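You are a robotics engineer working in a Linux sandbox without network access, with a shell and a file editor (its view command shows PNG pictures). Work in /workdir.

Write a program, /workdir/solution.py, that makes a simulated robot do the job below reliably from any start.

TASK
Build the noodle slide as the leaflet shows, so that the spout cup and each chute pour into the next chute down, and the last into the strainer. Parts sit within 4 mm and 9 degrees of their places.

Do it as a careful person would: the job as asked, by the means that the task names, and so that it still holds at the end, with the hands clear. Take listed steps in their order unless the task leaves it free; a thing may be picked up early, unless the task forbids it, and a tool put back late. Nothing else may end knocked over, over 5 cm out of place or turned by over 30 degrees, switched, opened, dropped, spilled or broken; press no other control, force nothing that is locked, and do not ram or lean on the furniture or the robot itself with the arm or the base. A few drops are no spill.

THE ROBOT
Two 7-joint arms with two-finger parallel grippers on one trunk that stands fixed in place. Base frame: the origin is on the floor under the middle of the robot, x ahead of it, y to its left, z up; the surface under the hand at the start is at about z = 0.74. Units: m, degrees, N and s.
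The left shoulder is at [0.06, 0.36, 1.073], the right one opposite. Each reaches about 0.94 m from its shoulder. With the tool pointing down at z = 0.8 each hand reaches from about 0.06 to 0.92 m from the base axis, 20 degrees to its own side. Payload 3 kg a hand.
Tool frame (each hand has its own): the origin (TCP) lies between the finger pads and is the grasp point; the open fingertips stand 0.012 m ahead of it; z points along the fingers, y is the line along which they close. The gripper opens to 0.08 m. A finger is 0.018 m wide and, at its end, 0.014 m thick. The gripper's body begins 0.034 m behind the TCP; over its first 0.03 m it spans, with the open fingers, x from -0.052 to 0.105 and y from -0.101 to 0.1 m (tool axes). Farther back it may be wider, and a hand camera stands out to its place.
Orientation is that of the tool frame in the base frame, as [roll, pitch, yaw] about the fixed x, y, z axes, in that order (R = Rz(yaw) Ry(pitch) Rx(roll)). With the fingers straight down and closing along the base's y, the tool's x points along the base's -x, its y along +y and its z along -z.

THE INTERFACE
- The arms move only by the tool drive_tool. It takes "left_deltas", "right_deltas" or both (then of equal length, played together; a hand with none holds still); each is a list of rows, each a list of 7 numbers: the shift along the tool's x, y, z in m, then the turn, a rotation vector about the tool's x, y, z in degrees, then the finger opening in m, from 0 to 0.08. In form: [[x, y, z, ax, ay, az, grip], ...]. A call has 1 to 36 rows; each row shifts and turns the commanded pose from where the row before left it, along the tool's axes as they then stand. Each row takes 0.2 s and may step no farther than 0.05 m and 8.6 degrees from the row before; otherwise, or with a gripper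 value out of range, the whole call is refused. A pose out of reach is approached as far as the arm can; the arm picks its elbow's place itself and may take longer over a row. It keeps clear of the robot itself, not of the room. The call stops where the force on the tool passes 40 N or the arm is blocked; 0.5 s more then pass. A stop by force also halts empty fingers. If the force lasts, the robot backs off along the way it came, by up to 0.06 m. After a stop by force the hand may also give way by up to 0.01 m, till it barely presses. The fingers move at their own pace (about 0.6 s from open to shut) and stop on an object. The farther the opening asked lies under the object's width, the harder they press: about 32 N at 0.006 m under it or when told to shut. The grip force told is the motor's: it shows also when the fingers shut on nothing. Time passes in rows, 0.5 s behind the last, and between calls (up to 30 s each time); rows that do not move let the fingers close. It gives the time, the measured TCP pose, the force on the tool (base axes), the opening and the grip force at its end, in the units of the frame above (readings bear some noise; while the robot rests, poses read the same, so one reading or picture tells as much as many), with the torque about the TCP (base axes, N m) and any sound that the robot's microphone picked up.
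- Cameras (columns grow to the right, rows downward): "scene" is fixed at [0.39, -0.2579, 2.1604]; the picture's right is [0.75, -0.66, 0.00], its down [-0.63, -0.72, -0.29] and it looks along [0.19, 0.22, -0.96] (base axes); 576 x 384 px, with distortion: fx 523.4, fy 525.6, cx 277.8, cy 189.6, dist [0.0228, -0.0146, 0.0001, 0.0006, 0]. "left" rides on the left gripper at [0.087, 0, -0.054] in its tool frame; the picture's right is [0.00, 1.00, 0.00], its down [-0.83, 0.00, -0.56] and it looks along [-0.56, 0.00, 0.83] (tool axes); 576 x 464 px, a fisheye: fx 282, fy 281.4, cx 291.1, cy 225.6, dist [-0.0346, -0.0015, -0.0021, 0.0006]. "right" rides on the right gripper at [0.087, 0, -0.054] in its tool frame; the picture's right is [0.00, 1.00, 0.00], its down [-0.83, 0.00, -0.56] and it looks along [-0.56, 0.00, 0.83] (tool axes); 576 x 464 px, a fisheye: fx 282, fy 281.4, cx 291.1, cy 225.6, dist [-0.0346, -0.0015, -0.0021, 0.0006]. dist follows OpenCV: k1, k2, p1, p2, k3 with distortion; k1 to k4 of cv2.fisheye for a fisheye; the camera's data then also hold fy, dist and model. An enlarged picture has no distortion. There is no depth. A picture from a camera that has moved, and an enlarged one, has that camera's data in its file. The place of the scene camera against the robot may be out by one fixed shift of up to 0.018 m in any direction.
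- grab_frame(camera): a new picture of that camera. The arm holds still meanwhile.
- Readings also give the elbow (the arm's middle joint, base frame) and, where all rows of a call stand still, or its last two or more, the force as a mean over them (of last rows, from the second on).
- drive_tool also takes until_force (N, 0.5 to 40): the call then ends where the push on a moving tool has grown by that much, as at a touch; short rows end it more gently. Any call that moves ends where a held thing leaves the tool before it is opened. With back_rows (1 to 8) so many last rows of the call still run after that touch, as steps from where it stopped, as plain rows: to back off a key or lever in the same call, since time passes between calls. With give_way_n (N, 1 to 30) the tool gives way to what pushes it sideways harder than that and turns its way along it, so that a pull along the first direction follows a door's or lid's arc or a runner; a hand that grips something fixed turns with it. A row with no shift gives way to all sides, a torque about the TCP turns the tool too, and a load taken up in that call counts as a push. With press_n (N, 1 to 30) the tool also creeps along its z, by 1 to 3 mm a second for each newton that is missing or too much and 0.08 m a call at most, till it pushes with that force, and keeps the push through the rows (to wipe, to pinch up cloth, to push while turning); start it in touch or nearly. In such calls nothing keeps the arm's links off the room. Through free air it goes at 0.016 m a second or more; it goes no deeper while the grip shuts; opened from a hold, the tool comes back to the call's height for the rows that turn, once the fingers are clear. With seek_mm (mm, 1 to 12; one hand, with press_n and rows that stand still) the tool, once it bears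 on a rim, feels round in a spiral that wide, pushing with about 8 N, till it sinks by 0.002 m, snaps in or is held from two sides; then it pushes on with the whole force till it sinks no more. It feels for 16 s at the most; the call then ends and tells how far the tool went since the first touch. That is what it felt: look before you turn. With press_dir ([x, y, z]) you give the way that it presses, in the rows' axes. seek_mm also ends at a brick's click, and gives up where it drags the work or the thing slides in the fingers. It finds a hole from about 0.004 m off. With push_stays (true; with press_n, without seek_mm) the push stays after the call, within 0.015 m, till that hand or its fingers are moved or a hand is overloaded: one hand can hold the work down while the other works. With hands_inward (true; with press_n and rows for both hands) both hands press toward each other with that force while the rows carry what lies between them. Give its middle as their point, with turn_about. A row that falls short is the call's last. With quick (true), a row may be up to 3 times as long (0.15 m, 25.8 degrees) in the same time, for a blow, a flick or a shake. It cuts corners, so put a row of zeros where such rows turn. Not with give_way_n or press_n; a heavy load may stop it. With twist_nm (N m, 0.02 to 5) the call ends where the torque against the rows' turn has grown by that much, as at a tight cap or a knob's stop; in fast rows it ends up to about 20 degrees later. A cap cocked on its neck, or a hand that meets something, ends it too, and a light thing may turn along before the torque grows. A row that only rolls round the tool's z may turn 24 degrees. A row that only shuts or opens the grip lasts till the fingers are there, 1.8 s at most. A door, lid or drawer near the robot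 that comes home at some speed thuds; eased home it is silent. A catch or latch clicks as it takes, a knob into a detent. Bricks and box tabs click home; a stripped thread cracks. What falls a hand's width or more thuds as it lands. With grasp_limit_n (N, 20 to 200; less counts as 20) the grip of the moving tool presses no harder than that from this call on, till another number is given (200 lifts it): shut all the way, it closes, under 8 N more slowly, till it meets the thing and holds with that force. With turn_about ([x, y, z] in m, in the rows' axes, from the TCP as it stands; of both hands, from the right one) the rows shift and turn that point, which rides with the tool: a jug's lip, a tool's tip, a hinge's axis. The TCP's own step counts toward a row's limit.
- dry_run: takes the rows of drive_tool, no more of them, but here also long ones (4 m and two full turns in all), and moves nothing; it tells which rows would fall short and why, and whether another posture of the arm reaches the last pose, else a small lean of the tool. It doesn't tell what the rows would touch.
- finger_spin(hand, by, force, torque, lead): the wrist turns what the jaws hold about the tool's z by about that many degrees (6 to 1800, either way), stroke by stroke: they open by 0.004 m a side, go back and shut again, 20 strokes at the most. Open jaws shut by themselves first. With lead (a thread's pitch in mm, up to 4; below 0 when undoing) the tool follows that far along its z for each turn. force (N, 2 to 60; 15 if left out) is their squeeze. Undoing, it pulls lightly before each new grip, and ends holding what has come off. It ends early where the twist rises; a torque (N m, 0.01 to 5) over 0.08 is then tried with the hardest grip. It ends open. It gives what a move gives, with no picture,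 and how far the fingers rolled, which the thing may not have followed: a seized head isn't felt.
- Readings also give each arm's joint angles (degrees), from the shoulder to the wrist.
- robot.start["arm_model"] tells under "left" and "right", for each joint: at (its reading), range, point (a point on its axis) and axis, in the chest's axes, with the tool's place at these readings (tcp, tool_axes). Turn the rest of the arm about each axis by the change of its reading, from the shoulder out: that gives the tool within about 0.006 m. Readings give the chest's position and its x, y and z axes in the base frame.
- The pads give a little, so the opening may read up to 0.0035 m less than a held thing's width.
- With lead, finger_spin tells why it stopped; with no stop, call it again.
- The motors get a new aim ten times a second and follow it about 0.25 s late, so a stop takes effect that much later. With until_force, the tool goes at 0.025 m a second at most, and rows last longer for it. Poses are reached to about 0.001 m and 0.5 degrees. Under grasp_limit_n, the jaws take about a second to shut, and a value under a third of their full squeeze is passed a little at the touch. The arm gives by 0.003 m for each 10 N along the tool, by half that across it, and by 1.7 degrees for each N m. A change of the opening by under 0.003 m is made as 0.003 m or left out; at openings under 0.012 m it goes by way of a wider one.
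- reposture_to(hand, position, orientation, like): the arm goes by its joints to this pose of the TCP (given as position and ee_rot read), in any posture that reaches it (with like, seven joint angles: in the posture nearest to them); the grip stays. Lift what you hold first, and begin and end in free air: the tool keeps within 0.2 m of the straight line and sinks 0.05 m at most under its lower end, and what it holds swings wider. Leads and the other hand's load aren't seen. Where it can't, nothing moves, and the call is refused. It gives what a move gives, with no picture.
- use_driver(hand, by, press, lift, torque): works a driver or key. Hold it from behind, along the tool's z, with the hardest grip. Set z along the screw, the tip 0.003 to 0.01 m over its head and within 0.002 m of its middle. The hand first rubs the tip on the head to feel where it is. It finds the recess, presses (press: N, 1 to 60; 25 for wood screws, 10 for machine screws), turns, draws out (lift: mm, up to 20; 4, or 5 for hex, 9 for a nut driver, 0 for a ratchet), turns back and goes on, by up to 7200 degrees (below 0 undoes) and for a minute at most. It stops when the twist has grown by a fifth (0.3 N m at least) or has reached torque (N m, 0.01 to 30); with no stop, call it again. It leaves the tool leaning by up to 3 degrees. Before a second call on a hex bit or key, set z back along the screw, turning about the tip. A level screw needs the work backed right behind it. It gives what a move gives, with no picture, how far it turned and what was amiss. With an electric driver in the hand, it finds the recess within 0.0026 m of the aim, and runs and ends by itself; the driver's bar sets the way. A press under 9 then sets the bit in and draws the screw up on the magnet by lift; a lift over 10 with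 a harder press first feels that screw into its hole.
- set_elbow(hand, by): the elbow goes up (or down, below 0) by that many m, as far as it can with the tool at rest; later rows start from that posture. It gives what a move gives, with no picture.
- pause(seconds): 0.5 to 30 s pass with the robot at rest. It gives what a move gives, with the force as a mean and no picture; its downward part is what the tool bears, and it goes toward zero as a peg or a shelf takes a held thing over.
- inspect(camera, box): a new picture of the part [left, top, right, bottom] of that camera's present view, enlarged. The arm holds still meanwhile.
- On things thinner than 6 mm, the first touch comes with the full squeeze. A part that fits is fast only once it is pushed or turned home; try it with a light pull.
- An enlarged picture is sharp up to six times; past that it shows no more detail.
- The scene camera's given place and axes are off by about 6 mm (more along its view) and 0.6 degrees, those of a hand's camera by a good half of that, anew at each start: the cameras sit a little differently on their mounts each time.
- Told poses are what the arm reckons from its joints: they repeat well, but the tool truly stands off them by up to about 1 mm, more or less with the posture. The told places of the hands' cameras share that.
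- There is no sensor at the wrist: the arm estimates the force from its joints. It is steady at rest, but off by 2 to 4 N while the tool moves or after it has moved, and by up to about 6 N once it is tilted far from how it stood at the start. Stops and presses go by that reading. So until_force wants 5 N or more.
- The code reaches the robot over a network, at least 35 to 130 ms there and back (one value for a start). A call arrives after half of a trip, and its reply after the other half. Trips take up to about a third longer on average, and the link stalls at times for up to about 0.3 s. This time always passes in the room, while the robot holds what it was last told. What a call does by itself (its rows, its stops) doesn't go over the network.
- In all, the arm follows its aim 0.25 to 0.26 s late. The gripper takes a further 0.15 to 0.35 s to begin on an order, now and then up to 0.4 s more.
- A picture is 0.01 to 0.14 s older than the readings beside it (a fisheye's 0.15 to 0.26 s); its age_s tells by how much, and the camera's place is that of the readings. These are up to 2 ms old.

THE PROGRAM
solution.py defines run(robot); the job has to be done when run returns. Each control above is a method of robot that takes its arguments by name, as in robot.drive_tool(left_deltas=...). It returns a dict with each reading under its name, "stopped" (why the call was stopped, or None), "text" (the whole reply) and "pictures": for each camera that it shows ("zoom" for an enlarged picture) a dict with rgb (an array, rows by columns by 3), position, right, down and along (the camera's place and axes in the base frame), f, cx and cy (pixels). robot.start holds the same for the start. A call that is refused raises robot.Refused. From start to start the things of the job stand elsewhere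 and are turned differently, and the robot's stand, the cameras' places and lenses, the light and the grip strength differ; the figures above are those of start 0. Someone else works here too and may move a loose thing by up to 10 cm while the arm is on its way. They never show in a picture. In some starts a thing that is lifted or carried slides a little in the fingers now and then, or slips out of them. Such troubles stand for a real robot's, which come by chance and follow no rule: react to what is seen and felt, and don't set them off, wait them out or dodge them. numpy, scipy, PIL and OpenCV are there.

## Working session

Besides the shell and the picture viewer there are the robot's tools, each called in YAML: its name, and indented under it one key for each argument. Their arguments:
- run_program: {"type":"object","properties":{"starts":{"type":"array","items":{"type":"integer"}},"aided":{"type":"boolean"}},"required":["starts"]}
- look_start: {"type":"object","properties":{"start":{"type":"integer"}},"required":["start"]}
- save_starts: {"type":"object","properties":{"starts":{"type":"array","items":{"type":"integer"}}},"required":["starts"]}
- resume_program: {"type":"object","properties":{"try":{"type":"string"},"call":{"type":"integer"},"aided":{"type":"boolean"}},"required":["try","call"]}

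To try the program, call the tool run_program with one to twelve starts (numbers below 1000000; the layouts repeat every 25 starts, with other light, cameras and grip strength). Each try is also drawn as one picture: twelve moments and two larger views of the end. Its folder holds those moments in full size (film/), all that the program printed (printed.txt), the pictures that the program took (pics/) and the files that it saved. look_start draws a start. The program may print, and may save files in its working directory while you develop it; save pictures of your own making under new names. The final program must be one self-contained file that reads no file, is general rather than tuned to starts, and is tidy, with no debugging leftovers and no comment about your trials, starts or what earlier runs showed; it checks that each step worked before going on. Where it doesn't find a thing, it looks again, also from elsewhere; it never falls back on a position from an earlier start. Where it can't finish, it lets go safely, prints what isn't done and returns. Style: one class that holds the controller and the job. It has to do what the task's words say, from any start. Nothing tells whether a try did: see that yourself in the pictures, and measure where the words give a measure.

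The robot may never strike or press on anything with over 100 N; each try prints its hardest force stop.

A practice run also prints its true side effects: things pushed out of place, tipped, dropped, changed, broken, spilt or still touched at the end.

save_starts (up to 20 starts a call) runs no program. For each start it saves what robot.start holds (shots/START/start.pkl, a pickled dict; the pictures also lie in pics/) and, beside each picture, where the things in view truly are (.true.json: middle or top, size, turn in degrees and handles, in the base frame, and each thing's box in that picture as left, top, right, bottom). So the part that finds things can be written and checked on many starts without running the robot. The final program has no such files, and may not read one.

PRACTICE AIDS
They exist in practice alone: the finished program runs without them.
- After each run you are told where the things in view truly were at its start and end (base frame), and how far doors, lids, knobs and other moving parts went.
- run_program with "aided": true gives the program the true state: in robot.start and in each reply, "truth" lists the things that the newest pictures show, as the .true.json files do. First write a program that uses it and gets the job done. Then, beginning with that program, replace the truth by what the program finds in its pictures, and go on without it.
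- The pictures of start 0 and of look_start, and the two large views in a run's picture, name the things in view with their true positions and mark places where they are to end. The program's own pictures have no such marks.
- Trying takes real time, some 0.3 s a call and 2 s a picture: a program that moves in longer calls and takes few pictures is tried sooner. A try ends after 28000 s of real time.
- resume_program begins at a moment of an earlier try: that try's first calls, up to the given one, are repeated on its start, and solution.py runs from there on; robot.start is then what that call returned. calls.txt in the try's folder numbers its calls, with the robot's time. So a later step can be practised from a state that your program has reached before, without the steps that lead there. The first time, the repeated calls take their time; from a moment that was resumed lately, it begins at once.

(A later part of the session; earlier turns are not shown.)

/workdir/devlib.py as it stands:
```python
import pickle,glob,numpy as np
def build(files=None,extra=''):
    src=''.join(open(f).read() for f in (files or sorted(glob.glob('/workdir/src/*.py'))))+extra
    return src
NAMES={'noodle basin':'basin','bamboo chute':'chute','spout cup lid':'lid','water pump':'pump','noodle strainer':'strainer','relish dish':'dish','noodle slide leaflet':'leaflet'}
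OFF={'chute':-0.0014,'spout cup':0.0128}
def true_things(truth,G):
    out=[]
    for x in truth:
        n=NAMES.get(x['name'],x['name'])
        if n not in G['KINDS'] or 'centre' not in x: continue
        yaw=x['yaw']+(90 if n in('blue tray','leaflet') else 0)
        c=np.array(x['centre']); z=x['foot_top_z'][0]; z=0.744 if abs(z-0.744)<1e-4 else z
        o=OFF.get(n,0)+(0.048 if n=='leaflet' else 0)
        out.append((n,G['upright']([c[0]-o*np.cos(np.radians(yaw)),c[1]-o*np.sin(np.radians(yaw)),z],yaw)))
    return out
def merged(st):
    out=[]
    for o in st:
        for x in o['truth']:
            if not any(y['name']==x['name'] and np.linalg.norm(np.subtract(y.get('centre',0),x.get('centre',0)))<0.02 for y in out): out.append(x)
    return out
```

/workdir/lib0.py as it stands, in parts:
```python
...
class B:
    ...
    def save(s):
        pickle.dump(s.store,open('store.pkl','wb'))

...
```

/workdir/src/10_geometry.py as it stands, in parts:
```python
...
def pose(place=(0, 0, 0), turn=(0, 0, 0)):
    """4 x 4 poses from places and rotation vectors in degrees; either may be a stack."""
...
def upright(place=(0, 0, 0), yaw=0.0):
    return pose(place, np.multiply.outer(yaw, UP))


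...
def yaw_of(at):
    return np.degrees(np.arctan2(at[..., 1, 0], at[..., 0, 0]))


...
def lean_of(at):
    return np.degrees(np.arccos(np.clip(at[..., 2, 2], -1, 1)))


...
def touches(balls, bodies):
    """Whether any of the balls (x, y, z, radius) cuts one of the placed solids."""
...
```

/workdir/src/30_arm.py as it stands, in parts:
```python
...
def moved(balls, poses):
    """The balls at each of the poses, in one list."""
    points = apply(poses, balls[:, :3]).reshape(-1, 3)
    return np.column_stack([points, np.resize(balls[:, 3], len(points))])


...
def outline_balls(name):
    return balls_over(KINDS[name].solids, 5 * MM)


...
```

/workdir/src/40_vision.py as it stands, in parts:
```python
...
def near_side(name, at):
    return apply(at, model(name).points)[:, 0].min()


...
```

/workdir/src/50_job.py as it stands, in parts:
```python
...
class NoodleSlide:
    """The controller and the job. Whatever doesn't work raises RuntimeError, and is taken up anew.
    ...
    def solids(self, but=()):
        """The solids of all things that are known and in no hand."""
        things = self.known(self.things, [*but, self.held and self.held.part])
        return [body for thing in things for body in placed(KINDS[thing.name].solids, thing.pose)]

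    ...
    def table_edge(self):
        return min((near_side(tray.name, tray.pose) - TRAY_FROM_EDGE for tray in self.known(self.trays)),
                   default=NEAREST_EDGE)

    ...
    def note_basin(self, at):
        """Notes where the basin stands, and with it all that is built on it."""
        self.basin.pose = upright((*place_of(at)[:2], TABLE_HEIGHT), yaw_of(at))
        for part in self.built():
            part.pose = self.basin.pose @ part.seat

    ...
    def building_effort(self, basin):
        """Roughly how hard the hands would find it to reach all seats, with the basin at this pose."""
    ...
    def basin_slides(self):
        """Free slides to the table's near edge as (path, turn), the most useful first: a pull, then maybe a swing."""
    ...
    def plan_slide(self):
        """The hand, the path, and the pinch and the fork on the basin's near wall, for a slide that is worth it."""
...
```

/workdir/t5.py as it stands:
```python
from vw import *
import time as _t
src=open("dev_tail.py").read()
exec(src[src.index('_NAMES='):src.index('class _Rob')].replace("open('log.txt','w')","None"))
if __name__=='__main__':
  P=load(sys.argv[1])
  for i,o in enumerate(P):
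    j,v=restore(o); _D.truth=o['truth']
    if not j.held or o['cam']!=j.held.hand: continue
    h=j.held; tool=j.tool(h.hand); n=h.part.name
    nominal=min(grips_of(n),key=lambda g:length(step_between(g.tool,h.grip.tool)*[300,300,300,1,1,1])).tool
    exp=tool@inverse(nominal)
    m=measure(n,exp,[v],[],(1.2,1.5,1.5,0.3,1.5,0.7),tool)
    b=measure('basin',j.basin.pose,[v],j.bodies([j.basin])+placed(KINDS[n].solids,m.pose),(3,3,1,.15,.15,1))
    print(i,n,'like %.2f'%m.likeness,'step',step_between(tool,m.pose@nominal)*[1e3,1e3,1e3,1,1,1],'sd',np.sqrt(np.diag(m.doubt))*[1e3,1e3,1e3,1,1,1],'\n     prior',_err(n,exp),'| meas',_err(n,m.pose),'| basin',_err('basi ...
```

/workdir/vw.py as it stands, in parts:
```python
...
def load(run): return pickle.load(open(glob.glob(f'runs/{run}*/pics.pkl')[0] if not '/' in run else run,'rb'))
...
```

```bash
cd /workdir && cat src/40_vision.py
```

```text
# ---------------------------------------------------------------- pictures

COLOURS = ("dark", "red", "green", "yellow", "navy", "blue", "paper", "cream", "white")  # the rarer ones first
SLANTS = 6
# How far a thing may be from where it is expected, in mm and degrees, each from firm to loose.
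STANDING_PLAYS = ((1, 1, 0.7, 0.1, 0.1, 1), (3, 3, 0.7, 0.1, 0.1, 3))
FALLEN_PLAYS = ((2, 2, 2, 3, 3, 2), (4, 4, 4, 8, 8, 4))
BASIN_PLAYS = ((1.5, 1.5, 1, 0.1, 0.1, 0.5), (8, 8, 1, 0.1, 0.1, 3))
HELD_PLAYS = ((1.2, 0.7, 1.2, 0.3, 1.5, 0.7), (2.5, 1, 2.5, 5, 5, 1), (8, 0.7, 8, 1, 14, 1.5))
SEATED_PLAYS = ((1.5, 1.5, 1, 1, 1, 2), (3, 3, 3, 6, 6, 4), (8, 8, 7, 12, 12, 10))


def camera_of(picture):
    at = pose(picture["position"])
    at[:3, :3] = Rotation.from_matrix(np.stack([picture[way] for way in ("right", "down", "along")], 1)).as_matrix()
    return at


def lens_of(picture):
    return Record(fx=float(picture["f"]), fy=float(picture["fy"]), cx=float(picture["cx"]), cy=float(picture["cy"]),
                  k=[float(each) for each in picture["dist"]])


def white_of(rgb):
    """The logarithm of white's red, green and blue, by the gripper's grey body at the picture's foot."""
    return np.log(np.median(rgb[425:455, 200:380].reshape(-1, 3), 0) + 8.0) + [0.32, 0.37, 0.42]


def colour_maps(rgb, white):
    """How well each pixel matches each colour."""
    logs = np.log(cv2.GaussianBlur(rgb.astype(np.float32), (0, 0), 0.7) + 8) - white.astype(np.float32)
    warm, cool, light = logs[..., 0] - logs[..., 1], logs[..., 2] - logs[..., 1], logs.mean(-1)
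    plain = ramp(abs(warm - 0.02), 0.14, 0.07)
    grey = plain * ramp(abs(cool - 0.01), 0.15, 0.07)
    maps = {
        "dark": ramp(light, -0.7, -1.4),
        "red": ramp(warm + cool, 0.15, 0.45),
        "green": ramp(warm, -0.02, -0.12) * ramp(cool, -0.15, -0.35),
        "yellow": ramp(warm, 0.03, 0.1) * ramp(warm + cool, -0.12, -0.28),
        "navy": ramp(cool - warm, 0.12, 0.28) * ramp(light, -0.35, -0.6),
        "blue": ramp(cool - warm, 0.07, 0.17) * ramp(light, -0.8, -0.5),
        "paper": grey * ramp(light, -0.4, -0.15),
        "cream": plain * ramp(cool, -0.03, -0.1) * ramp(cool, -0.65, -0.45) * ramp(light, -1.3, -0.7),
        "white": grey * ramp(light, -0.9, -0.3)}
    return np.uint8([maps[name] * 255 for name in COLOURS])


def gradients(rgb):
    """The picture's slopes to the right and downward, as shares of the brightness about."""
    smooth = cv2.GaussianBlur(rgb.astype(np.float32), (0, 0), 0.9)
    about = 8 * (cv2.GaussianBlur(smooth.mean(-1), (0, 0), 6)[..., None] * 0.5 + 90)
    return cv2.Sobel(smooth, -1, 1, 0) / about, cv2.Sobel(smooth, -1, 0, 1) / about


def edge_maps(right, down):
    """Thin edges, sorted by the slant of their normals."""
    angle = 0.5 * np.arctan2(2 * dot(right, down), dot(right, right) - dot(down, down))
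    strength = np.sqrt(dot(right, right) + dot(down, down))
    rows, columns = np.indices(angle.shape, np.float32)
    beside = [cv2.remap(strength, columns + way * np.cos(angle), rows + way * np.sin(angle), cv2.INTER_LINEAR)
              for way in (-1, 1)]
    thin = ramp(strength, 0.012, 0.045) * (strength >= np.maximum(*beside))
    misses = [abs(wrap(np.degrees(angle) - slant * 180 / SLANTS, 180)) for slant in range(SLANTS)]
    return np.uint8([thin * ramp(miss, 35, 20) * 255 for miss in misses])


def blurred(view, blur):
    """The colour maps, then the edge maps, as rows of pixels, spread by about so many pixels."""
    spread = 2.0 ** int(np.clip(np.round(np.log2(max(blur, 1))), 0, 3))
    if spread not in view.spread:
        maps = [cv2.GaussianBlur(each, (0, 0), 0.6 * spread) for each in view.colours]
        maps += [cv2.convertScaleAbs(cv2.GaussianBlur(each * np.float32(2.5 * spread), (0, 0), spread))
                 for each in view.edges]
        view.spread[spread] = np.reshape(maps, (len(maps), -1))
    return view.spread[spread]


def project(view, points, poses):
    """Columns and rows in a fisheye picture of a thing's points, for each of its poses."""
    into = (inverse(view.camera) @ poses)[..., :3, :].astype(np.float32)
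    local = into.reshape(-1, 4) @ np.vstack([points.T, np.ones(len(points))]).astype(np.float32)
    x, y, z = np.moveaxis(local.reshape(*into.shape[:-1], len(points)), -2, 0)
    aside = np.sqrt(x * x + y * y + 1e-12)
    angle = np.arctan2(aside, z)
    square, lens, k = angle * angle, view.lens, view.lens.k
    scale = angle * (1 + square * (k[0] + square * (k[1] + square * (k[2] + square * k[3])))) / aside
    return x * scale * lens.fx + lens.cx, y * scale * lens.fy + lens.cy


def pixels(view, columns, rows):
    """Flat indices of these pixels; the picture's border stands for all beyond it."""
    height, width = view.free.shape
    return (np.clip(rows + 0.5, 0, height - 1).astype(np.int32) * width
            + np.clip(columns + 0.5, 0, width - 1).astype(np.int32))


def in_sight(view, points, at):
    return view.free.ravel()[pixels(view, *project(view, points, at))]


def lens_circle(lens, shape):
    free = np.zeros(shape, np.uint8)
    cv2.circle(free, (int(lens.cx), int(lens.cy)), int(lens.fx), 1, -1)
    free[:3], free[-3:], free[:, :3], free[:, -3:] = 0, 0, 0, 0
    return free.astype(bool)


def unmasked(view):
    return Record(**{**vars(view), "free": lens_circle(view.lens, view.free.shape)})


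def without(view, balls):
    """The view less the pixels that the balls cover."""
    free = view.free.astype(np.uint8)
    distance = length(balls[:, :3] - place_of(view.camera))
    shown = distance > 4 * balls[:, 3]
    radii = view.lens.fx * balls[shown, 3] / distance[shown] * 1.3
    for column, row, radius in zip(*project(view, balls[shown, :3], pose()), radii):
        cv2.circle(free, (int(column), int(row)), int(radius) + 1, 0, -1)
    return Record(**{**vars(view), "free": free.astype(bool)})


# ---------------------------------------------------------------- matching models to pictures

@lru_cache(maxsize=None)
def model(name, mark=False):
    """A kind's solids with samples of their surface; with mark, only the solid that shows its turn."""
    solids = KINDS[name].solids[-1:] if mark else KINDS[name].solids
    rough = surface(solids, 4 * MM)[0]
    size = length(np.ptp(rough, axis=0))
    points, normals, colours = surface(solids, float(np.clip(size / 60, 1.0 * MM, 4 * MM)))
    return Record(solids=solids, own=placed(KINDS[name].solids, pose()), size=size, points=points, normals=normals,
                  colours=colours, palette=sorted(set(colours), key=COLOURS.index),
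                  middle=(rough.min(0) + rough.max(0)) / 2)


def middle_of(name, at):
    return apply(at, model(name).middle)[0]


def near_side(name, at):
    return apply(at, model(name).points)[:, 0].min()


def sketch(shape, eye, per_colour, spacing):
    """What an eye in a model's frame sees of it: coloured points, and points on edges with tangents."""
    facing = dot(shape.normals, unit(eye - shape.points)).clip(0)
    patches, areas = [], []
    for colour in shape.palette:
        weights = facing * (shape.colours == colour) + 1e-12
        points = shape.points[spread_evenly(weights, 2 * per_colour)]
        shown = ~hidden(points, eye, shape.own)
        patches.append(points[spread_evenly(shown + 1e-9, per_colour)])
        areas.append(weights.sum() * shown.mean())
    points, tangents = edges(shape.solids, eye, spacing)
    shown = (length(np.cross(tangents, unit(points - eye))) > 0.3) & ~hidden(points, eye, shape.own)
    say = np.diag(ramp(np.array(areas) / (sum(areas) + 1.0), 0.0, 0.03))
    return Record(patches=np.vstack(patches), says=np.repeat(say, per_colour, 0), points=points[shown],
                  tangents=tangents[shown],
                  channels=np.repeat([COLOURS.index(colour) for colour in shape.palette], per_colour))


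@lru_cache(maxsize=None)
def stock_sketch(name, mark, azimuth, elevation):
    shape = model(name, mark)
    eye = shape.middle + apply(upright(yaw=azimuth) @ pose(turn=(0, -elevation, 0)), [0.3, 0, 0])[0]
    drawn = sketch(shape, eye, 24, shape.size / 35)
    every = slice(None, None, len(drawn.points) // 110 + 1)
    drawn.points, drawn.tangents = drawn.points[every], drawn.tangents[every]
    return drawn


def edge_normals(view, drawn, poses):
    """Where a sketch's edge points show, and the angles of their normals there."""
    columns, rows = project(view, drawn.points, poses)
    next_columns, next_rows = project(view, drawn.points + 0.5 * MM * drawn.tangents, poses)
    return columns, rows, np.arctan2(next_columns - columns, rows - next_rows)


def evidence(view, drawn, poses, blur, with_edges=True):
    """For each pose, what the view shows of a sketch's colours and edges, and what it could show."""
    maps, free = blurred(view, blur), view.free.ravel()
    out = np.zeros((2, len(poses), drawn.says.shape[1] + 1))
    at = pixels(view, *project(view, drawn.patches, poses))
    out[:, :, :-1] = (maps[drawn.channels, at] * free[at]) @ drawn.says / 255, free[at] @ drawn.says
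    if with_edges:
        columns, rows, angles = edge_normals(view, drawn, poses)
        at, slants = pixels(view, columns, rows), np.round(angles / np.pi * SLANTS).astype(int) % SLANTS
        out[:, :, -1] = (maps[len(COLOURS) + slants, at] * free[at]).sum(1) / 255, free[at].sum(1)
    return out


def agreements(found):
    """From 0 to 1 for each colour and for the edges; what is hardly seen counts little."""
    return (found[0] + 1.2) / (found[1] + 6)


def likeness(found):
    """The agreement in colours times that in edges."""
    means = agreements(found)
    return np.exp(np.log(means[:, :-1]).mean(1)) * means[:, -1]


def rough_likeness(name, poses, views, vagueness, mark=False, with_edges=True):
    """The likeness of a kind at many poses, by stock sketches and with edges spread by the vagueness."""
    shape = model(name, mark)
    found = np.zeros((2, len(poses), len(shape.palette) + 1))
    for view in views:
        way = np.einsum("ni,nij->nj", place_of(view.camera) - place_of(poses), poses[:, :3, :3]) - shape.middle
        azimuth = np.round(np.degrees(np.arctan2(way[:, 1], way[:, 0])) / 15) * 15
        elevation = np.round(np.degrees(np.arcsin(unit(way)[:, 2])) / 15) * 15
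        sides_seen, which = np.unique(azimuth + 1j * elevation, return_inverse=True)
        blur = vagueness * view.lens.fx / np.median(length(way))
        for index, side in enumerate(sides_seen):
            chosen = np.flatnonzero(which == index)
            drawn = stock_sketch(name, mark, side.real, side.imag)
            found[:, chosen] += evidence(view, drawn, poses[chosen], blur, with_edges)
    return likeness(found)


def settle(name, pivots, inner, views, play, tries):
    """The likest place near each pivot, by a random search that narrows. The kind stands at inner from its pivot."""
    chance = np.random.default_rng(0)
    lever = length(middle_of(name, inner)) + model(name).size / 4
    vagueness, shrink = max(*play[:3], np.radians(min(play[3:].max(), 10)) * lever / 2), 1.0
    while True:
        steps = chance.normal(size=(len(pivots), tries, 6)) * play * shrink
        steps[:, 0] = 0
        tried = nudged(pivots[:, None], steps)
        scores = rough_likeness(name, tried.reshape(-1, 4, 4) @ inner, views, 0.6 * vagueness * shrink)
        scores = scores.reshape(-1, tries)
        pivots = tried[np.arange(len(pivots)), scores.argmax(1)]
        shrink *= 0.7
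        if vagueness * shrink < 0.6 * MM:
            return pivots, scores.max(1)


def exact_sketch(name, at, view, others, mark=False):
    """A kind's sketch for one view, less what the hand and the other things hide."""
    shape, eye = model(name, mark), place_of(view.camera)
    own_eye = apply(inverse(at), eye)[0]
    scale = view.lens.fx / length(own_eye - shape.middle)
    drawn = sketch(shape, own_eye, 60, min(2.2 / scale, shape.size / 25))
    shown = [in_sight(view, points, at) & ~hidden(apply(at, points), eye, others)
             for points in (drawn.patches, drawn.points)]
    return Record(patches=drawn.patches, channels=drawn.channels, says=drawn.says * shown[0][:, None],
                  points=drawn.points[shown[1]], tangents=drawn.tangents[shown[1]], view=view, scale=scale,
                  share=shown[1].sum() / max(len(shown[1]), 1))


def edge_misses(drawn, at, reach):
    """For a sketch's edge points: where they are, the way across them, and how far that way an edge shows."""
    view, points = drawn.view, apply(at, drawn.points)
    across = unit(np.cross(drawn.tangents @ at[:3, :3].T, points - place_of(view.camera)))
    steps = np.linspace(-reach, reach, 17)
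    lines = [np.float32(here[:, None] + (there - here)[:, None] * steps / reach)
             for here, there in zip(project(view, points, pose()), project(view, points + reach * across, pose()))]
    right, down = (cv2.remap(slope, *lines, cv2.INTER_LINEAR) for slope in view.gradients)
    angles = edge_normals(view, drawn, at)[2][:, None, None]
    strength = length(right * np.cos(angles) + down * np.sin(angles))
    askew = length(down * np.cos(angles) - right * np.sin(angles))
    before, middle, after = strength[:, :-2], strength[:, 1:-1], strength[:, 2:]
    peaks = (middle > before) & (middle >= after) & (middle > 0.015) & (askew[:, 1:-1] < 0.5 * middle)
    best = np.argmax(peaks * np.sqrt(middle) * np.exp(-2 * (steps[1:-1] / reach) ** 2), 1)
    before, middle, after, found = (values[np.arange(len(best)), best] for values in (before, middle, after, peaks))
    miss = steps[best + 1] + 0.5 * (before - after) / (before - 2 * middle + after - 1e-9) * (steps[1] - steps[0])
    weight = np.minimum(middle / 0.06, 1) / (1 + (2.5 * miss / reach) ** 2) ** 2
    return points[found], across[found], miss[found], weight[found]


def sharpen(sketches, pivot, inner, expected, play):
    """The pivot that lays the sketches' edges on the views', held to the expected one by its play, and its doubt.

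    Blur and shade make a thing look a little larger or smaller, so each view may swell it by a fraction of a mm.
    """
    stiffness = np.diag(play ** -2.0)
    for reach in (4.0, 3.0, 3.0, 2.2, 2.2, 2.2):
        normal, pull = stiffness.copy(), stiffness @ step_between(pivot, expected)
        for drawn in sketches:
            points, across, miss, weight = edge_misses(drawn, pivot @ inner, reach / drawn.scale)
            if len(points) > 5:
                points, across = apply(inverse(pivot), points), across @ pivot[:3, :3]
                swell = unit(dot(across, points - points.mean(0))) * len(points) ** 0.5
                rows = np.column_stack([across, np.radians(np.cross(points, across)), miss, swell])
                sums = rows.T * weight * (drawn.scale / 1.2) ** 2 @ rows
                sums -= np.outer(sums[7], sums[7]) / (sums[7, 7] + (0.4 * MM) ** -2)
                normal += sums[:6, :6]
                pull += sums[:6, 6]
        pivot = nudged(pivot, np.linalg.solve(normal, pull))
    return pivot, np.linalg.inv(normal)


def measure(name, expected, views, others, play, pivot=None):
    """A kind's pose near an expected one, its doubt, its likeness in all and in edges, and how much of it shows.

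    The play, in mm and degrees, tells how far it may have shifted along and turned about the pivot's axes.
    """
    pivot = upright(middle_of(name, expected)) if pivot is None else pivot
    inner, play = inverse(pivot) @ expected, np.multiply(play, [MM, MM, MM, 1, 1, 1])
    rough = settle(name, pivot[None], inner, views, play * 0.7, 150)[0][0]
    sketches = [exact_sketch(name, rough @ inner, view, others) for view in views]
    fine, doubt = sharpen([drawn for drawn in sketches if len(drawn.points)], rough, inner, pivot, play)
    found = sum(evidence(drawn.view, drawn, (fine @ inner)[None], 1) for drawn in sketches)
    return Record(pose=fine @ inner, doubt=doubt, likeness=likeness(found)[0], in_edges=agreements(found)[0, -1],
                  share=max(drawn.share for drawn in sketches))


def best_fit(name, expected, views, others, plays):
    """Measures with more and more play; a looser fit counts only if it is clearly the better one."""
    fits = [measure(name, expected, views, others, play) for play in plays]
    return fits[np.argmax([fit.likeness / 1.2 ** index for index, fit in enumerate(fits)])]


def is_gone(name, at, view, others):
    """Whether a kind's rarest colour is plainly missing from where a near view should show it."""
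    found = evidence(view, exact_sketch(name, at, view, others), at[None], 2, with_edges=False)
    shown, possible = found[:, 0, 0]
    return length(place_of(view.camera) - place_of(at)) < 0.3 and shown < 0.15 * possible - 4


def turned_by_mark(name, at, views):
    """The pose turned about its own axis to where the kind's mark shows best."""
    turned = at @ upright(yaw=np.arange(-0.5, 0.5, 1 / 120) * KINDS[name].period)
    return turned[np.argmax(rough_likeness(name, turned, views, 1.2 * MM, mark=True))]


def trued_by_spout(name, at, views, others):
    """The pose turned a little about its axis, if the kind has a spout and near views plainly show it to one side."""
    sketches = [exact_sketch(name, at, view, others, mark=True) for view in views if KINDS[name].spouted]
    sketches = [drawn for drawn in sketches if len(drawn.points) > 75 and drawn.scale > 1.2 / MM]
    if not sketches:
        return at
    turns = np.arange(-18, 19)
    turned = at @ upright(yaw=turns)
    scores = agreements(sum(evidence(drawn.view, drawn, turned, 1) for drawn in sketches))[:, -1]
    return turned[np.argmax(scores)] if scores.max() > 1.2 * scores[abs(turns) <= 3].max() else at


def examine(name, at, views, others):
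    """Measures a loose thing in the nearest views that show it."""
    views = sorted(views, key=lambda view: length(place_of(view.camera) - place_of(at))
                   + (in_sight(view, model(name).points[::20], at).mean() < 0.3))[:3]
    plays = FALLEN_PLAYS if has_fallen(at) else np.multiply(STANDING_PLAYS, [1] * 5 + [KINDS[name].period > 0 or 0.01])
    fits = [best_fit(name, at, views, others, plays)]
    if KINDS[name].marked:
        fits.append(measure(name, turned_by_mark(name, fits[0].pose, views), views, others, plays[-1]))
    return max(fits, key=lambda fit: fit.likeness)


def near_colour(colour, middles, views, clearing=0.0):
    """Which points have the colour close by in most of the views that show them, but not on a ring of this radius."""
    channel, angles = COLOURS.index(colour), np.radians(np.arange(0, 360, 15))[:, None]
    votes, voters = np.zeros((2, len(middles)))
    for view in views:
        gaps = cv2.distanceTransform(np.uint8((view.colours[channel] < 150) | ~view.free), cv2.DIST_L2, 3).ravel()
        columns, rows = project(view, middles, pose())
        at, scale = pixels(view, columns, rows), view.lens.fx / length(middles - place_of(view.camera))
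        shown, close = view.free.ravel()[at], gaps[at] < 0.03 * scale
        if clearing:
            about = pixels(view, columns + clearing * scale * np.cos(angles), rows + clearing * scale * np.sin(angles))
            close &= view.colours[channel].ravel()[about].mean(0) < 20
        votes += shown & close
        voters += shown
    return votes > 0.45 * voters


def at_rest(name, fall):
    """A kind's pose after a fall, with its middle over the origin and its lowest point on the floor."""
    at = pose(turn=fall)
    return pose(-np.append(middle_of(name, at)[:2], apply(at, model(name).points)[:, 2].min())) @ at


def search(name, rest, spots, step, views):
    """Of a kind at rest in any turn on a grid of spots, the few poses that settle into the best likeness.

    A part of one plain colour would match any cloth of that colour, so it has to stand out from what is round it.
    """
    shape, period = model(name), 360 if has_fallen(rest) else KINDS[name].period
    size, plain = shape.size, len(shape.palette) == 1 and bool(KINDS[name].holds)
    colour = max(shape.palette, key=list(shape.colours).count) if has_fallen(rest) else shape.palette[0]
    spots = spots[near_colour(colour, spots + middle_of(name, rest) * UP, views, 0.6 * size * plain)]
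    if not len(spots):
        return []
    count = int(np.radians(period) * size / 2.5 / step) + 1 if period > 90 else 1
    pivots = upright(spots[:, None], np.arange(count) * period / count).reshape(-1, 4, 4)
    match = rough_likeness(name, pivots @ rest, views, 0.6 * step, with_edges=False)
    pivots = pivots[np.argsort(-match)[:4000]]
    match = rough_likeness(name, pivots @ rest, views, 0.6 * step)
    extent = apply(pivots, np.array([[-1, 0, 0], [1, 0, 0]]) * size / 3 * (period > 90))
    seeds = []
    while len(seeds) < 25 and match.max() > 0:
        seeds.append(pivots[np.argmax(match)])
        match[length(extent - extent[np.argmax(match)]).max(1) < 2.5 * step] = 0
    give = [4 * MM, 10, 5] if has_fallen(rest) else [1 * MM, 0, 0]
    play = np.array([step, step, *give, np.degrees(2.5 * step / size)]) * 0.7
    seeds, match = settle(name, np.array(seeds), rest, views, play, 60 if has_fallen(rest) else 30)
    return seeds[np.argsort(-match)[:3]] @ rest
```

```bash
cd /workdir && grep -n -A8 "^def pointing\|^def upright\|^def has_fallen\|^def near_side\|^def at_rest\|^def is_near\|^def touches\|^def lean_of" src/*.py | cut -d- -f3- | cut -c1-170 | head -90; cat vw.py; cat t72.py | cut -c1-260; cat ed.py
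```

```text
src/10_geometry.py:13:def upright(place=(0, 0, 0), yaw=0.0):
    return pose(place, np.multiply.outer(yaw, UP))


src/10_geometry.py:17:def pointing(place=(0, 0, 0), yaw=0.0, tilt=0.0):
    """A tool pose: fingers down, then leaned away from the camera's side, then turned."""
    return upright(place, yaw) @ pose(turn=np.multiply.outer(180.0 - np.array(tilt), [0, 1, 0]))


def raised(at, height):
    return pose(np.multiply.outer(height, UP)) @ at



src/10_geometry.py:51:def lean_of(at):
    return np.degrees(np.arccos(np.clip(at[..., 2, 2], -1, 1)))


src/10_geometry.py:55:def has_fallen(at):
    return lean_of(at) > 8


def turn_of(at):
    return np.degrees(Rotation.from_matrix(at[..., :3, :3]).as_rotvec())


def step_between(first, second):

src/10_geometry.py:69:def is_near(first, second):
    step = step_between(first, second)
    return length(step[:3]) < 7 * MM and length(step[3:]) < 7


def wrap(angle, period=360.0):
    return (angle + period / 2) % period - period / 2



src/10_geometry.py:171:def upright_lines(body, first, second, eye):
    """The lines between two rings that show as edges: corners, cut lips and silhouettes."""
    angles, stretch = [], 1.0
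    if body.form == "square" and first[0] and second[0]:
        angles, stretch = list(np.radians([45, 135, 225, 315])), 2 ** 0.5
    elif body.form == "half" and (first[0] or second[0]):
        angles = [0.0, np.pi]
    if body.form != "square" and first[0] and second[0] and second[1] > first[1] and not body.core.any():
        radius = first[0] + (second[0] - first[0]) * (eye[2] - first[1]) / (second[1] - first[1])

src/10_geometry.py:222:def touches(balls, bodies):
    """Whether any of the balls (x, y, z, radius) cuts one of the placed solids."""
    low, high = (balls[:, :3] - balls[:, 3:]).min(0), (balls[:, :3] + balls[:, 3:]).max(0)
    for body, into in bodies:
        middle = (np.add(body.low, body.high) / 2 - place_of(into)) @ into[:3, :3]
        half = (body.high - body.low) / 2 @ np.abs(into[:3, :3])
        if (middle + half < low).any() or (middle - half > high).any():
            continue
        near = balls[(np.abs(balls[:, :3] - middle) < half + balls[:, 3:]).all(1)]

src/40_vision.py:143:def near_side(name, at):
    return apply(at, model(name).points)[:, 0].min()


def sketch(shape, eye, per_colour, spacing):
    """What an eye in a model's frame sees of it: coloured points, and points on edges with tangents."""
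    facing = dot(shape.normals, unit(eye - shape.points)).clip(0)
    patches, areas = [], []
    for colour in shape.palette:

src/40_vision.py:369:def at_rest(name, fall):
    """A kind's pose after a fall, with its middle over the origin and its lowest point on the floor."""
    at = pose(turn=fall)
    return pose(-np.append(middle_of(name, at)[:2], apply(at, model(name).points)[:, 2].min())) @ at


def search(name, rest, spots, step, views):
    """Of a kind at rest in any turn on a grid of spots, the few poses that settle into the best likeness.

from devlib import *
import sys,time
exec(build())
np.set_printoptions(precision=2,suppress=True,linewidth=200)
def load(run): return pickle.load(open(glob.glob(f'runs/{run}*/pics.pkl')[0] if not '/' in run else run,'rb'))
def restore(o):
    j=NoodleSlide.__new__(NoodleSlide); vars(j).update(pickle.loads(o['state']))
    vars(j).setdefault("hemmed_in",[])
    p=dict(o['pic']); p['rgb']=cv2.imdecode(p['rgb'],1)
    j.robot=Record(grab_frame=lambda camera:{'pictures':{camera:p},'stopped':None})
    v=j.look(o['cam']); v.rgb=p['rgb']
    return j,v
def overlay(img,v,name,at,S,col,others=[]):
    d=exact_sketch(name,at,v,others)
    for c,r in zip(*project(v,d.points,at)): cv2.circle(img,(int((c+.5)*S*4),int((r+.5)*S*4)),3,col,-1,cv2.LINE_AA,2)
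def draw(o,S=2,names=None,box=None):
    j,v=restore(o)
    img=cv2.resize(v.rgb[...,::-1].copy(),None,fx=S,fy=S,interpolation=cv2.INTER_CUBIC)
    for t in j.things:
        at=t.pose
        if j.held and t is j.held.part: at=j.tool(j.held.hand)@inverse(j.held.grip.tool)
        if names is None or t.name in names: overlay(img,v,t.name,at,S,(0,0,255) if j.held and t is j.held.part else (255,0,255),j.solids([t]))
    if box: img=img[box[1]*S:box[3]*S,box[0]*S:box[2]*S]
    cv2.putText(img,str(o['call']),(5,20),0,0.7,(0,255,255),2)
    return img
def sheet(imgs,cols):
    while len(imgs)%cols: imgs.append(imgs[0]*0)
    cv2.imwrite('v/a.png',np.vstack([np.hstack(imgs[i:i+cols]) for i in range(0,len(imgs),cols)]))
if __name__=='__main__':
    P=load(sys.argv[1]); idx=[int(i) for i in sys.argv[2].split()]
    S=int(sys.argv[3]); cols=int(sys.argv[4]); box=eval(sys.argv[5]) if len(sys.argv)>5 else None
    names=sys.argv[6].split(',') if len(sys.argv)>6 else None
    sheet([draw(P[i],S,names,box) for i in idx],cols)
from t5 import *
import base64
P=load('065_start506'); j=restore(P[12])[0]; print(j.basin.pose[:2,3],yaw_of(j.basin.pose),j.held,j.opening)
d={k:v for k,v in vars(j).items() if k not in('robot','reading')}
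open('res_tail.py','w').write('''
import base64
def run(robot):
    j=NoodleSlide.__new__(NoodleSlide); _D.job=j
    vars(j).update(_pk.loads(base64.b64decode(%r)))
    j.robot=_Rob(robot); j.reading=robot.start
    try: print(j.persist(j.draw_basin_near,6)); j.persist(j.withdraw,4)
    except Exception as e: _L(_tb.format_exc()); print('CRASH',repr(e))
'''%base64.b64encode(pickle.dumps(d)))
def sub(path, old, new, count=1):
    s=open(path).read()
    assert s.count(old)>=1, (path, old)
    assert count!=1 or s.count(old)==1, ('many', old)
    open(path,'w').write(s.replace(old,new))
def between(path, first, last, new):
    s=open(path).read(); a=s.index(first); b=s.index(last,a+1)
    open(path,'w').write(s[:a]+new+s[b:])
J='src/50_job.py'; K='src/20_kit.py'; A='src/30_arm.py'; V='src/40_vision.py'; G='src/10_geometry.py'; H='src/00_head.py'
```

```bash
cd /workdir && python3 - <<'E'
import json,glob,os
from PIL import Image, ImageDraw
d='runs/071_start4012/pics/'
fs=[d+n+'_right.png' for n in ('045','059','063','065','068','078')]
W=Image.new('RGB',(3*576,2*464))
for i,f in enumerate(fs):
    im=Image.open(f).convert('RGB'); ImageDraw.Draw(im).text((5,5),os.path.basename(f),fill=(255,255,0))
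    W.paste(im,((i%3)*576,(i//3)*464))
W.save('/tmp/m4012.png')
E
```

```text
(no output)
```

View /tmp/m4012.png

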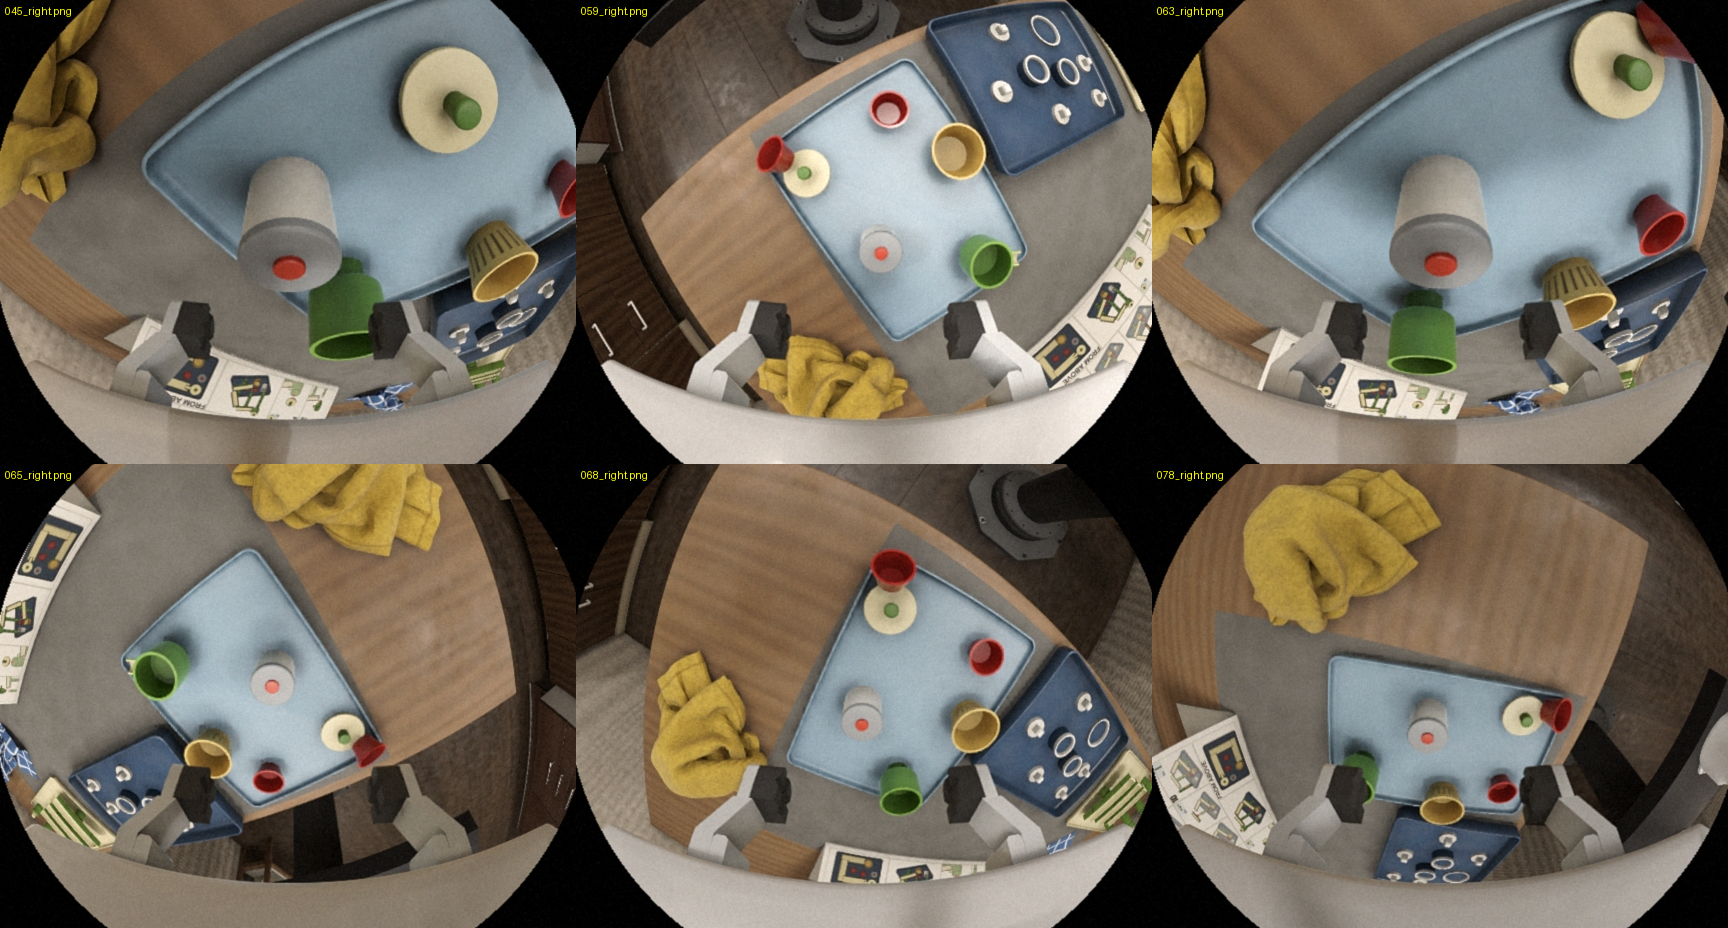

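```bash
cd /workdir && cat devlib.py; grep -ln "plan_slide\|basin_slides" t*.py; cat t70.py t71.py 2>/dev/null | cut -c1-240; cat runs/071_start4012/pics/059_right.json; nproc
```

```text
import pickle,glob,numpy as np
def build(files=None,extra=''):
    src=''.join(open(f).read() for f in (files or sorted(glob.glob('/workdir/src/*.py'))))+extra
    return src
NAMES={'noodle basin':'basin','bamboo chute':'chute','spout cup lid':'lid','water pump':'pump','noodle strainer':'strainer','relish dish':'dish','noodle slide leaflet':'leaflet'}
OFF={'chute':-0.0014,'spout cup':0.0128}
def true_things(truth,G):
    out=[]
    for x in truth:
        n=NAMES.get(x['name'],x['name'])
        if n not in G['KINDS'] or 'centre' not in x: continue
        yaw=x['yaw']+(90 if n in('blue tray','leaflet') else 0)
        c=np.array(x['centre']); z=x['foot_top_z'][0]; z=0.744 if abs(z-0.744)<1e-4 else z
        o=OFF.get(n,0)+(0.048 if n=='leaflet' else 0)
        out.append((n,G['upright']([c[0]-o*np.cos(np.radians(yaw)),c[1]-o*np.sin(np.radians(yaw)),z],yaw)))
    return out
def merged(st):
    out=[]
    for o in st:
        for x in o['truth']:
            if not any(y['name']==x['name'] and np.linalg.norm(np.subtract(y.get('centre',0),x.get('centre',0)))<0.02 for y in out): out.append(x)
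    return out
t19.py
t20.py
t70.py
t71.py
from t5 import *
P=load('065_start506'); j=restore(P[8])[0]; print(j.basin.pose[:2,3],yaw_of(j.basin.pose),j.table_edge())
b0=j.basin.pose
def show():
    t0=time.time(); S=j.basin_slides(); print('  at',j.basin.pose[:2,3].round(3),'%.0f'%yaw_of(j.basin.pose),'stay %.1f'%j.building_effort(j.basin.pose),'%.1fs'%(time.time()-t0))
    seen=set()
    for path,turn in S:
        if turn in seen: continue
        seen.add(turn); print('     ',turn,path[0][:2,3].round(3),path[-1][:2,3].round(3),'%.1f'%j.building_effort(path[-1]))
    return S
S=show()
for t in (-60,-30):
    c=[p for p,turn in S if turn==t]
    if c: j.note_basin(c[0][-1]); print('after',t); show()
j.note_basin(S[0][0][4]); print('after half of best'); show()
j.note_basin(S[0][0][6]); print('after 3/4 of best'); show()
j.note_basin(upright((0.623,-0.067,0),90)); print('overhang'); show()
from t5 import *
from multiprocessing import Pool
fs={}
for f in sorted(glob.glob('runs/0[45]*/pics.pkl')+glob.glob('runs/06[35]*/pics.pkl')):
    fs[int(f.split('start')[1].split('/')[0])%25]=f
def one(k):
    P=load(fs[k]); j=None
    for o in P[7:12]:
        s=pickle.loads(o['state'])
        if all(t.pose is not None for t in s['things'] if t.name!='leaflet'): j=restore(o)[0]; break
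    if j is None: return '%d ?'%k
    out='%d (%.2f %.2f %.0f) %.1f'%(k,*j.basin.pose[:2,3],yaw_of(j.basin.pose),j.building_effort(j.basin.pose))
    for _ in range(4):
        s=j.plan_slide()
        if not s: break
        j.note_basin(s[1][-1]); out+=' -> %s (%.2f %.2f %.0f) %.1f'%(s[0][0],*j.basin.pose[:2,3],yaw_of(j.basin.pose),j.building_effort(j.basin.pose))
    return out
if __name__=='__main__':
    with Pool(4) as p: print('\n'.join(p.map(one,sorted(fs))))
{"position": [0.6529, -0.2619, 1.0731], "right": [0.5036, 0.8639, -0.0011], "down": [0.853, -0.497, 0.1593], "along": [0.137, -0.0812, -0.9873], "f": 282.0, "cx": 291.1, "cy": 225.6, "fy": 281.4, "dist": [-0.0346, -0.0015, -0.0021, 0.0006], "model": "fisheye", "age_s": 0.186}2
```

save_starts:
  starts: [4012,4014]

```text
shots/4012: start.pkl, pics/000_scene.true.json, pics/000_right.true.json, pics/000_left.true.json
shots/4014: start.pkl, pics/000_scene.true.json, pics/000_right.true.json, pics/000_left.true.json
```

```bash
cd /workdir && cp -r src src_old13 && cat > t80.py <<'E'
from t5 import *
from multiprocessing import Pool
fs={}
for f in sorted(glob.glob('runs/0[45]*/pics.pkl')+glob.glob('runs/06[35]*/pics.pkl')):
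    fs[int(f.split('start')[1].split('/')[0])%25]=f
def base(k):
    import os
    c='/tmp/base%d.pkl'%k
    if not os.path.exists(c):
        P=load(fs[k])
        for o in P[7:12]:
            s=pickle.loads(o['state'])
            if all(t.pose is not None for t in s['things'] if t.name!='leaflet'): break
        open(c,'wb').write(o['state'])
    j=NoodleSlide.__new__(NoodleSlide); vars(j).update(pickle.loads(open(c,'rb').read())); vars(j).setdefault('hemmed_in',[])
    return j
def chain(j):
    out='(%.3f %.3f %.0f) %.1f'%(*j.basin.pose[:2,3],yaw_of(j.basin.pose),j.building_effort(j.basin.pose))
    for _ in range(3):
        s=j.plan_slide()
        if not s: break
        j.note_basin(s[1][-1]); out+=' -> %s t%.0f (%.2f %.2f %.0f) %.1f'%(s[0][0],180-lean_of(s[2]),*j.basin.pose[:2,3],yaw_of(j.basin.pose),j.building_effort(j.basin.pose))
    return out,j.building_effort(j.basin.pose)
def one(k):
    j=base(k); b0=j.basin.pose.copy(); ch=np.random.default_rng(k); out=[]; n=0
    for _ in range(200):
        a=ch.uniform(-100,100) if n<2 else ch.uniform(0,360); r=ch.uniform(0.03,0.1)
        at=pose((r*np.cos(np.radians(a)),r*np.sin(np.radians(a)),0))@b0@upright(yaw=ch.uniform(-1,1)*(0 if n<2 else 15))
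        j.note_basin(at)
        if near_side('basin',at)<j.table_edge()-0.02 or touches(moved(outline_balls('basin')[::3]*[1,1,1,0.4],at),j.solids([j.basin])): continue
        t0=time.time(); s,e=chain(j); out.append('%2d %s %s %.0fs'%(k,'BAD' if e>28 else '   ',s,time.time()-t0)); n+=1
        if n==3: break
    return '\n'.join(out)
if __name__=='__main__':
    if sys.argv[1]=='one':
        j=base(14); j.note_basin(upright((0.899,-0.045,0),-94)); t0=time.time(); S=j.basin_slides(); print(len(S),time.time()-t0,[(p[-1][:2,3],t) for p,t in S[:4]]); print(chain(j))
    else:
        with Pool(2) as p: print('\n'.join(p.map(one,[int(a) for a in sys.argv[2:]] or sorted(fs),1)))
E
OMP_NUM_THREADS=1 python3 t80.py one; time OMP_NUM_THREADS=1 timeout 550 python3 t80.py all
```

```text
3 1.3400955200195312 [(array([ 0.68, -0.02]), 0), (array([ 0.68, -0.04]), 0), (array([ 0.68, -0.  ]), 0)]
('(0.899 -0.045 -94) 240.1', np.float64(240.1087835408253))
 0 BAD (0.810 0.053 -92) 55.5 1s
 0 BAD (0.812 -0.008 -92) 59.8 0s
 0     (0.844 0.021 -87) 96.8 -> l t0 (0.63 0.00 -87) 0.2 2s
 1     (0.758 0.112 -91) 21.5 -> r t0 (0.62 0.05 -91) 0.5 2s
 1     (0.782 0.114 -91) 52.6 -> r t0 (0.62 0.05 -91) 0.5 1s
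 1     (0.720 0.072 -94) 12.1 -> r t0 (0.63 0.07 -94) 1.1 2s
 2     (0.826 0.048 -87) 59.4 -> l t0 (0.63 0.01 -87) 0.2 1s
 2 BAD (0.807 -0.004 -87) 56.4 0s
 2     (0.681 0.047 -84) 1.6 0s
 3     (0.862 0.009 -9) 108.9 -> l t0 (0.74 0.03 21) 2.1 2s
 3     (0.826 0.049 -9) 76.4 -> r t0 (0.74 0.03 21) 2.2 2s
 3     (0.832 -0.033 -3) 74.5 -> r t0 (0.73 0.05 -3) 4.9 -> r t0 (0.73 0.07 -3) 3.7 4s
 4     (0.833 -0.061 -87) 76.2 -> r t0 (0.64 -0.08 -87) 0.4 1s
 4     (0.824 -0.096 -87) 65.9 -> r t0 (0.64 -0.08 -87) 0.3 1s
 4 BAD (0.813 -0.102 -98) 69.9 0s
 5     (0.762 -0.137 -94) 23.4 -> l t0 (0.65 -0.12 -94) 1.3 1s
 5     (0.769 -0.124 -94) 23.7 -> l t0 (0.65 -0.10 -94) 1.0 2s
 5     (0.813 -0.114 -102) 76.7 -> r t0 (0.67 -0.11 -102) 3.6 1s
 6     (0.844 -0.016 -167) 146.6 -> l t0 (0.73 -0.08 133) 3.7 -> r t0 (0.70 -0.08 103) 0.8 7s
 6     (0.834 0.008 -167) 139.9 -> l t0 (0.73 -0.07 133) 3.5 -> r t0 (0.70 -0.07 103) 0.7 7s
 6     (0.814 0.001 -157) 136.3 -> l t0 (0.74 -0.06 143) 4.8 5s
 7     (0.804 0.063 -87) 53.9 -> r t0 (0.64 0.06 -87) 1.0 1s
 7     (0.801 0.069 -87) 53.0 -> r t0 (0.64 0.07 -87) 1.1 1s
 7     (0.664 0.064 -83) 1.6 1s
 8     (0.827 -0.039 -83) 69.1 -> r t0 (0.64 -0.02 -83) 0.1 1s
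 8     (0.819 -0.030 -83) 68.1 -> l t0 (0.64 -0.03 -83) 0.1 1s
 8     (0.730 -0.005 -80) 3.1 0s
 9     (0.812 0.001 -91) 58.0 -> r t0 (0.64 0.00 -91) 0.3 1s
 9     (0.843 0.032 -91) 73.5 -> l t0 (0.64 0.01 -91) 0.4 1s
 9     (0.777 0.028 -101) 26.2 0s
10     (0.794 -0.089 178) 43.5 -> l t0 (0.71 -0.09 178) 6.2 3s
10     (0.866 -0.079 178) 151.6 -> r t0 (0.71 -0.08 178) 6.3 2s
10     (0.880 -0.157 173) 137.4 -> r t0 (0.72 -0.10 173) 6.2 2s
11 BAD (0.837 -0.057 -90) 79.1 0s
11     (0.835 -0.086 -90) 81.9 -> r t0 (0.68 -0.07 -90) 1.3 1s
11     (0.873 -0.067 -91) 207.7 -> r t0 (0.68 -0.07 -91) 1.6 1s
12     (0.784 0.103 -94) 52.6 -> r t0 (0.63 0.04 -94) 0.6 3s
12     (0.814 0.071 -94) 56.6 -> l t0 (0.63 0.05 -94) 0.6 3s
12     (0.842 0.050 -83) 68.8 -> l t0 (0.64 0.03 -83) 0.4 3s
13     (0.767 -0.145 -93) 23.9 -> l t0 (0.62 -0.10 -93) 0.4 1s
13     (0.771 -0.107 -93) 22.8 -> l t0 (0.62 -0.11 -93) 0.4 1s
13     (0.793 -0.123 -84) 50.8 -> r t0 (0.63 -0.12 -84) 1.0 1s
14 BAD (0.915 -0.017 -94) 275.7 1s
14 BAD (0.906 0.003 -94) 271.4 0s
14     (0.789 -0.039 -90) 48.8 -> l t0 (0.67 -0.02 -90) 0.7 1s
15     (0.778 -0.028 -171) 43.1 -> l t0 (0.67 -0.03 -171) 1.0 4s
15     (0.792 0.098 -171) 59.8 -> l t0 (0.67 0.02 -171) 1.7 -> l t0 (0.67 -0.00 -171) 0.9 7s
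15     (0.686 0.021 -176) 4.3 -> l t0 (0.66 -0.02 -176) 0.6 5s
16     (0.816 0.014 -84) 58.7 -> l t0 (0.64 -0.03 -84) 0.1 3s
16     (0.821 -0.038 -84) 68.7 -> l t0 (0.64 -0.04 -84) 0.1 3s
16     (0.771 -0.041 -78) 14.6 -> l t0 (0.65 -0.00 -78) 0.2 2s
17     (0.819 0.008 -99) 62.8 -> r t0 (0.65 0.03 -99) 0.7 3s
17     (0.812 0.002 -99) 57.8 -> r t0 (0.65 0.02 -99) 0.6 2s
17     (0.690 0.034 -103) 4.3 -> r t0 (0.66 0.01 -103) 0.8 2s
18     (0.816 -0.073 167) 51.4 -> r t0 (0.73 -0.01 137) 1.6 3s
18     (0.818 -0.026 167) 71.3 -> l t0 (0.71 -0.01 107) 0.2 4s
18     (0.882 -0.026 -180) 196.0 -> r t0 (0.71 -0.01 150) 1.6 5s
19     (0.796 -0.001 172) 46.3 -> r t0 (0.67 -0.02 172) 0.4 3s
19     (0.813 -0.033 172) 52.9 -> l t0 (0.67 -0.03 172) 0.4 4s
19     (0.812 -0.073 176) 49.9 -> l t0 (0.66 -0.03 176) 0.4 3s
20     (0.850 -0.063 -94) 141.9 -> r t0 (0.69 -0.06 -94) 2.1 1s
20     (0.865 -0.081 -94) 183.8 -> r t0 (0.69 -0.06 -94) 2.0 1s
20     (0.842 -0.072 -95) 97.2 -> r t0 (0.69 -0.07 -95) 2.7 1s
21     (0.841 0.014 -92) 97.6 -> l t0 (0.69 0.01 -92) 1.8 1s
21     (0.874 0.023 -92) 154.1 -> l t0 (0.69 0.00 -92) 1.7 1s
21     (0.784 0.001 -88) 48.3 -> r t0 (0.69 0.00 -88) 1.3 1s
22     (0.796 -0.139 -91) 53.9 -> r t0 (0.63 -0.12 -91) 0.7 1s
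22     (0.828 -0.105 -91) 72.0 -> r t0 (0.63 -0.13 -91) 0.9 1s
22     (0.704 -0.112 -100) 7.3 0s
23     (0.798 -0.095 166) 42.6 -> r t0 (0.68 -0.03 166) 0.5 4s
23     (0.776 -0.025 166) 40.5 -> r t0 (0.68 -0.03 166) 0.4 5s
23     (0.810 -0.001 173) 50.7 -> l t0 (0.67 -0.02 173) 0.5 4s
24     (0.825 0.051 -88) 58.0 -> l t0 (0.64 0.03 -88) 0.5 1s
24     (0.832 0.022 -88) 66.4 -> r t0 (0.64 0.02 -88) 0.4 1s
24     (0.838 0.061 -84) 64.9 -> l t0 (0.65 0.04 -84) 0.7 1s
real	1m26.445s
user	2m39.315s
sys	0m4.087s
```

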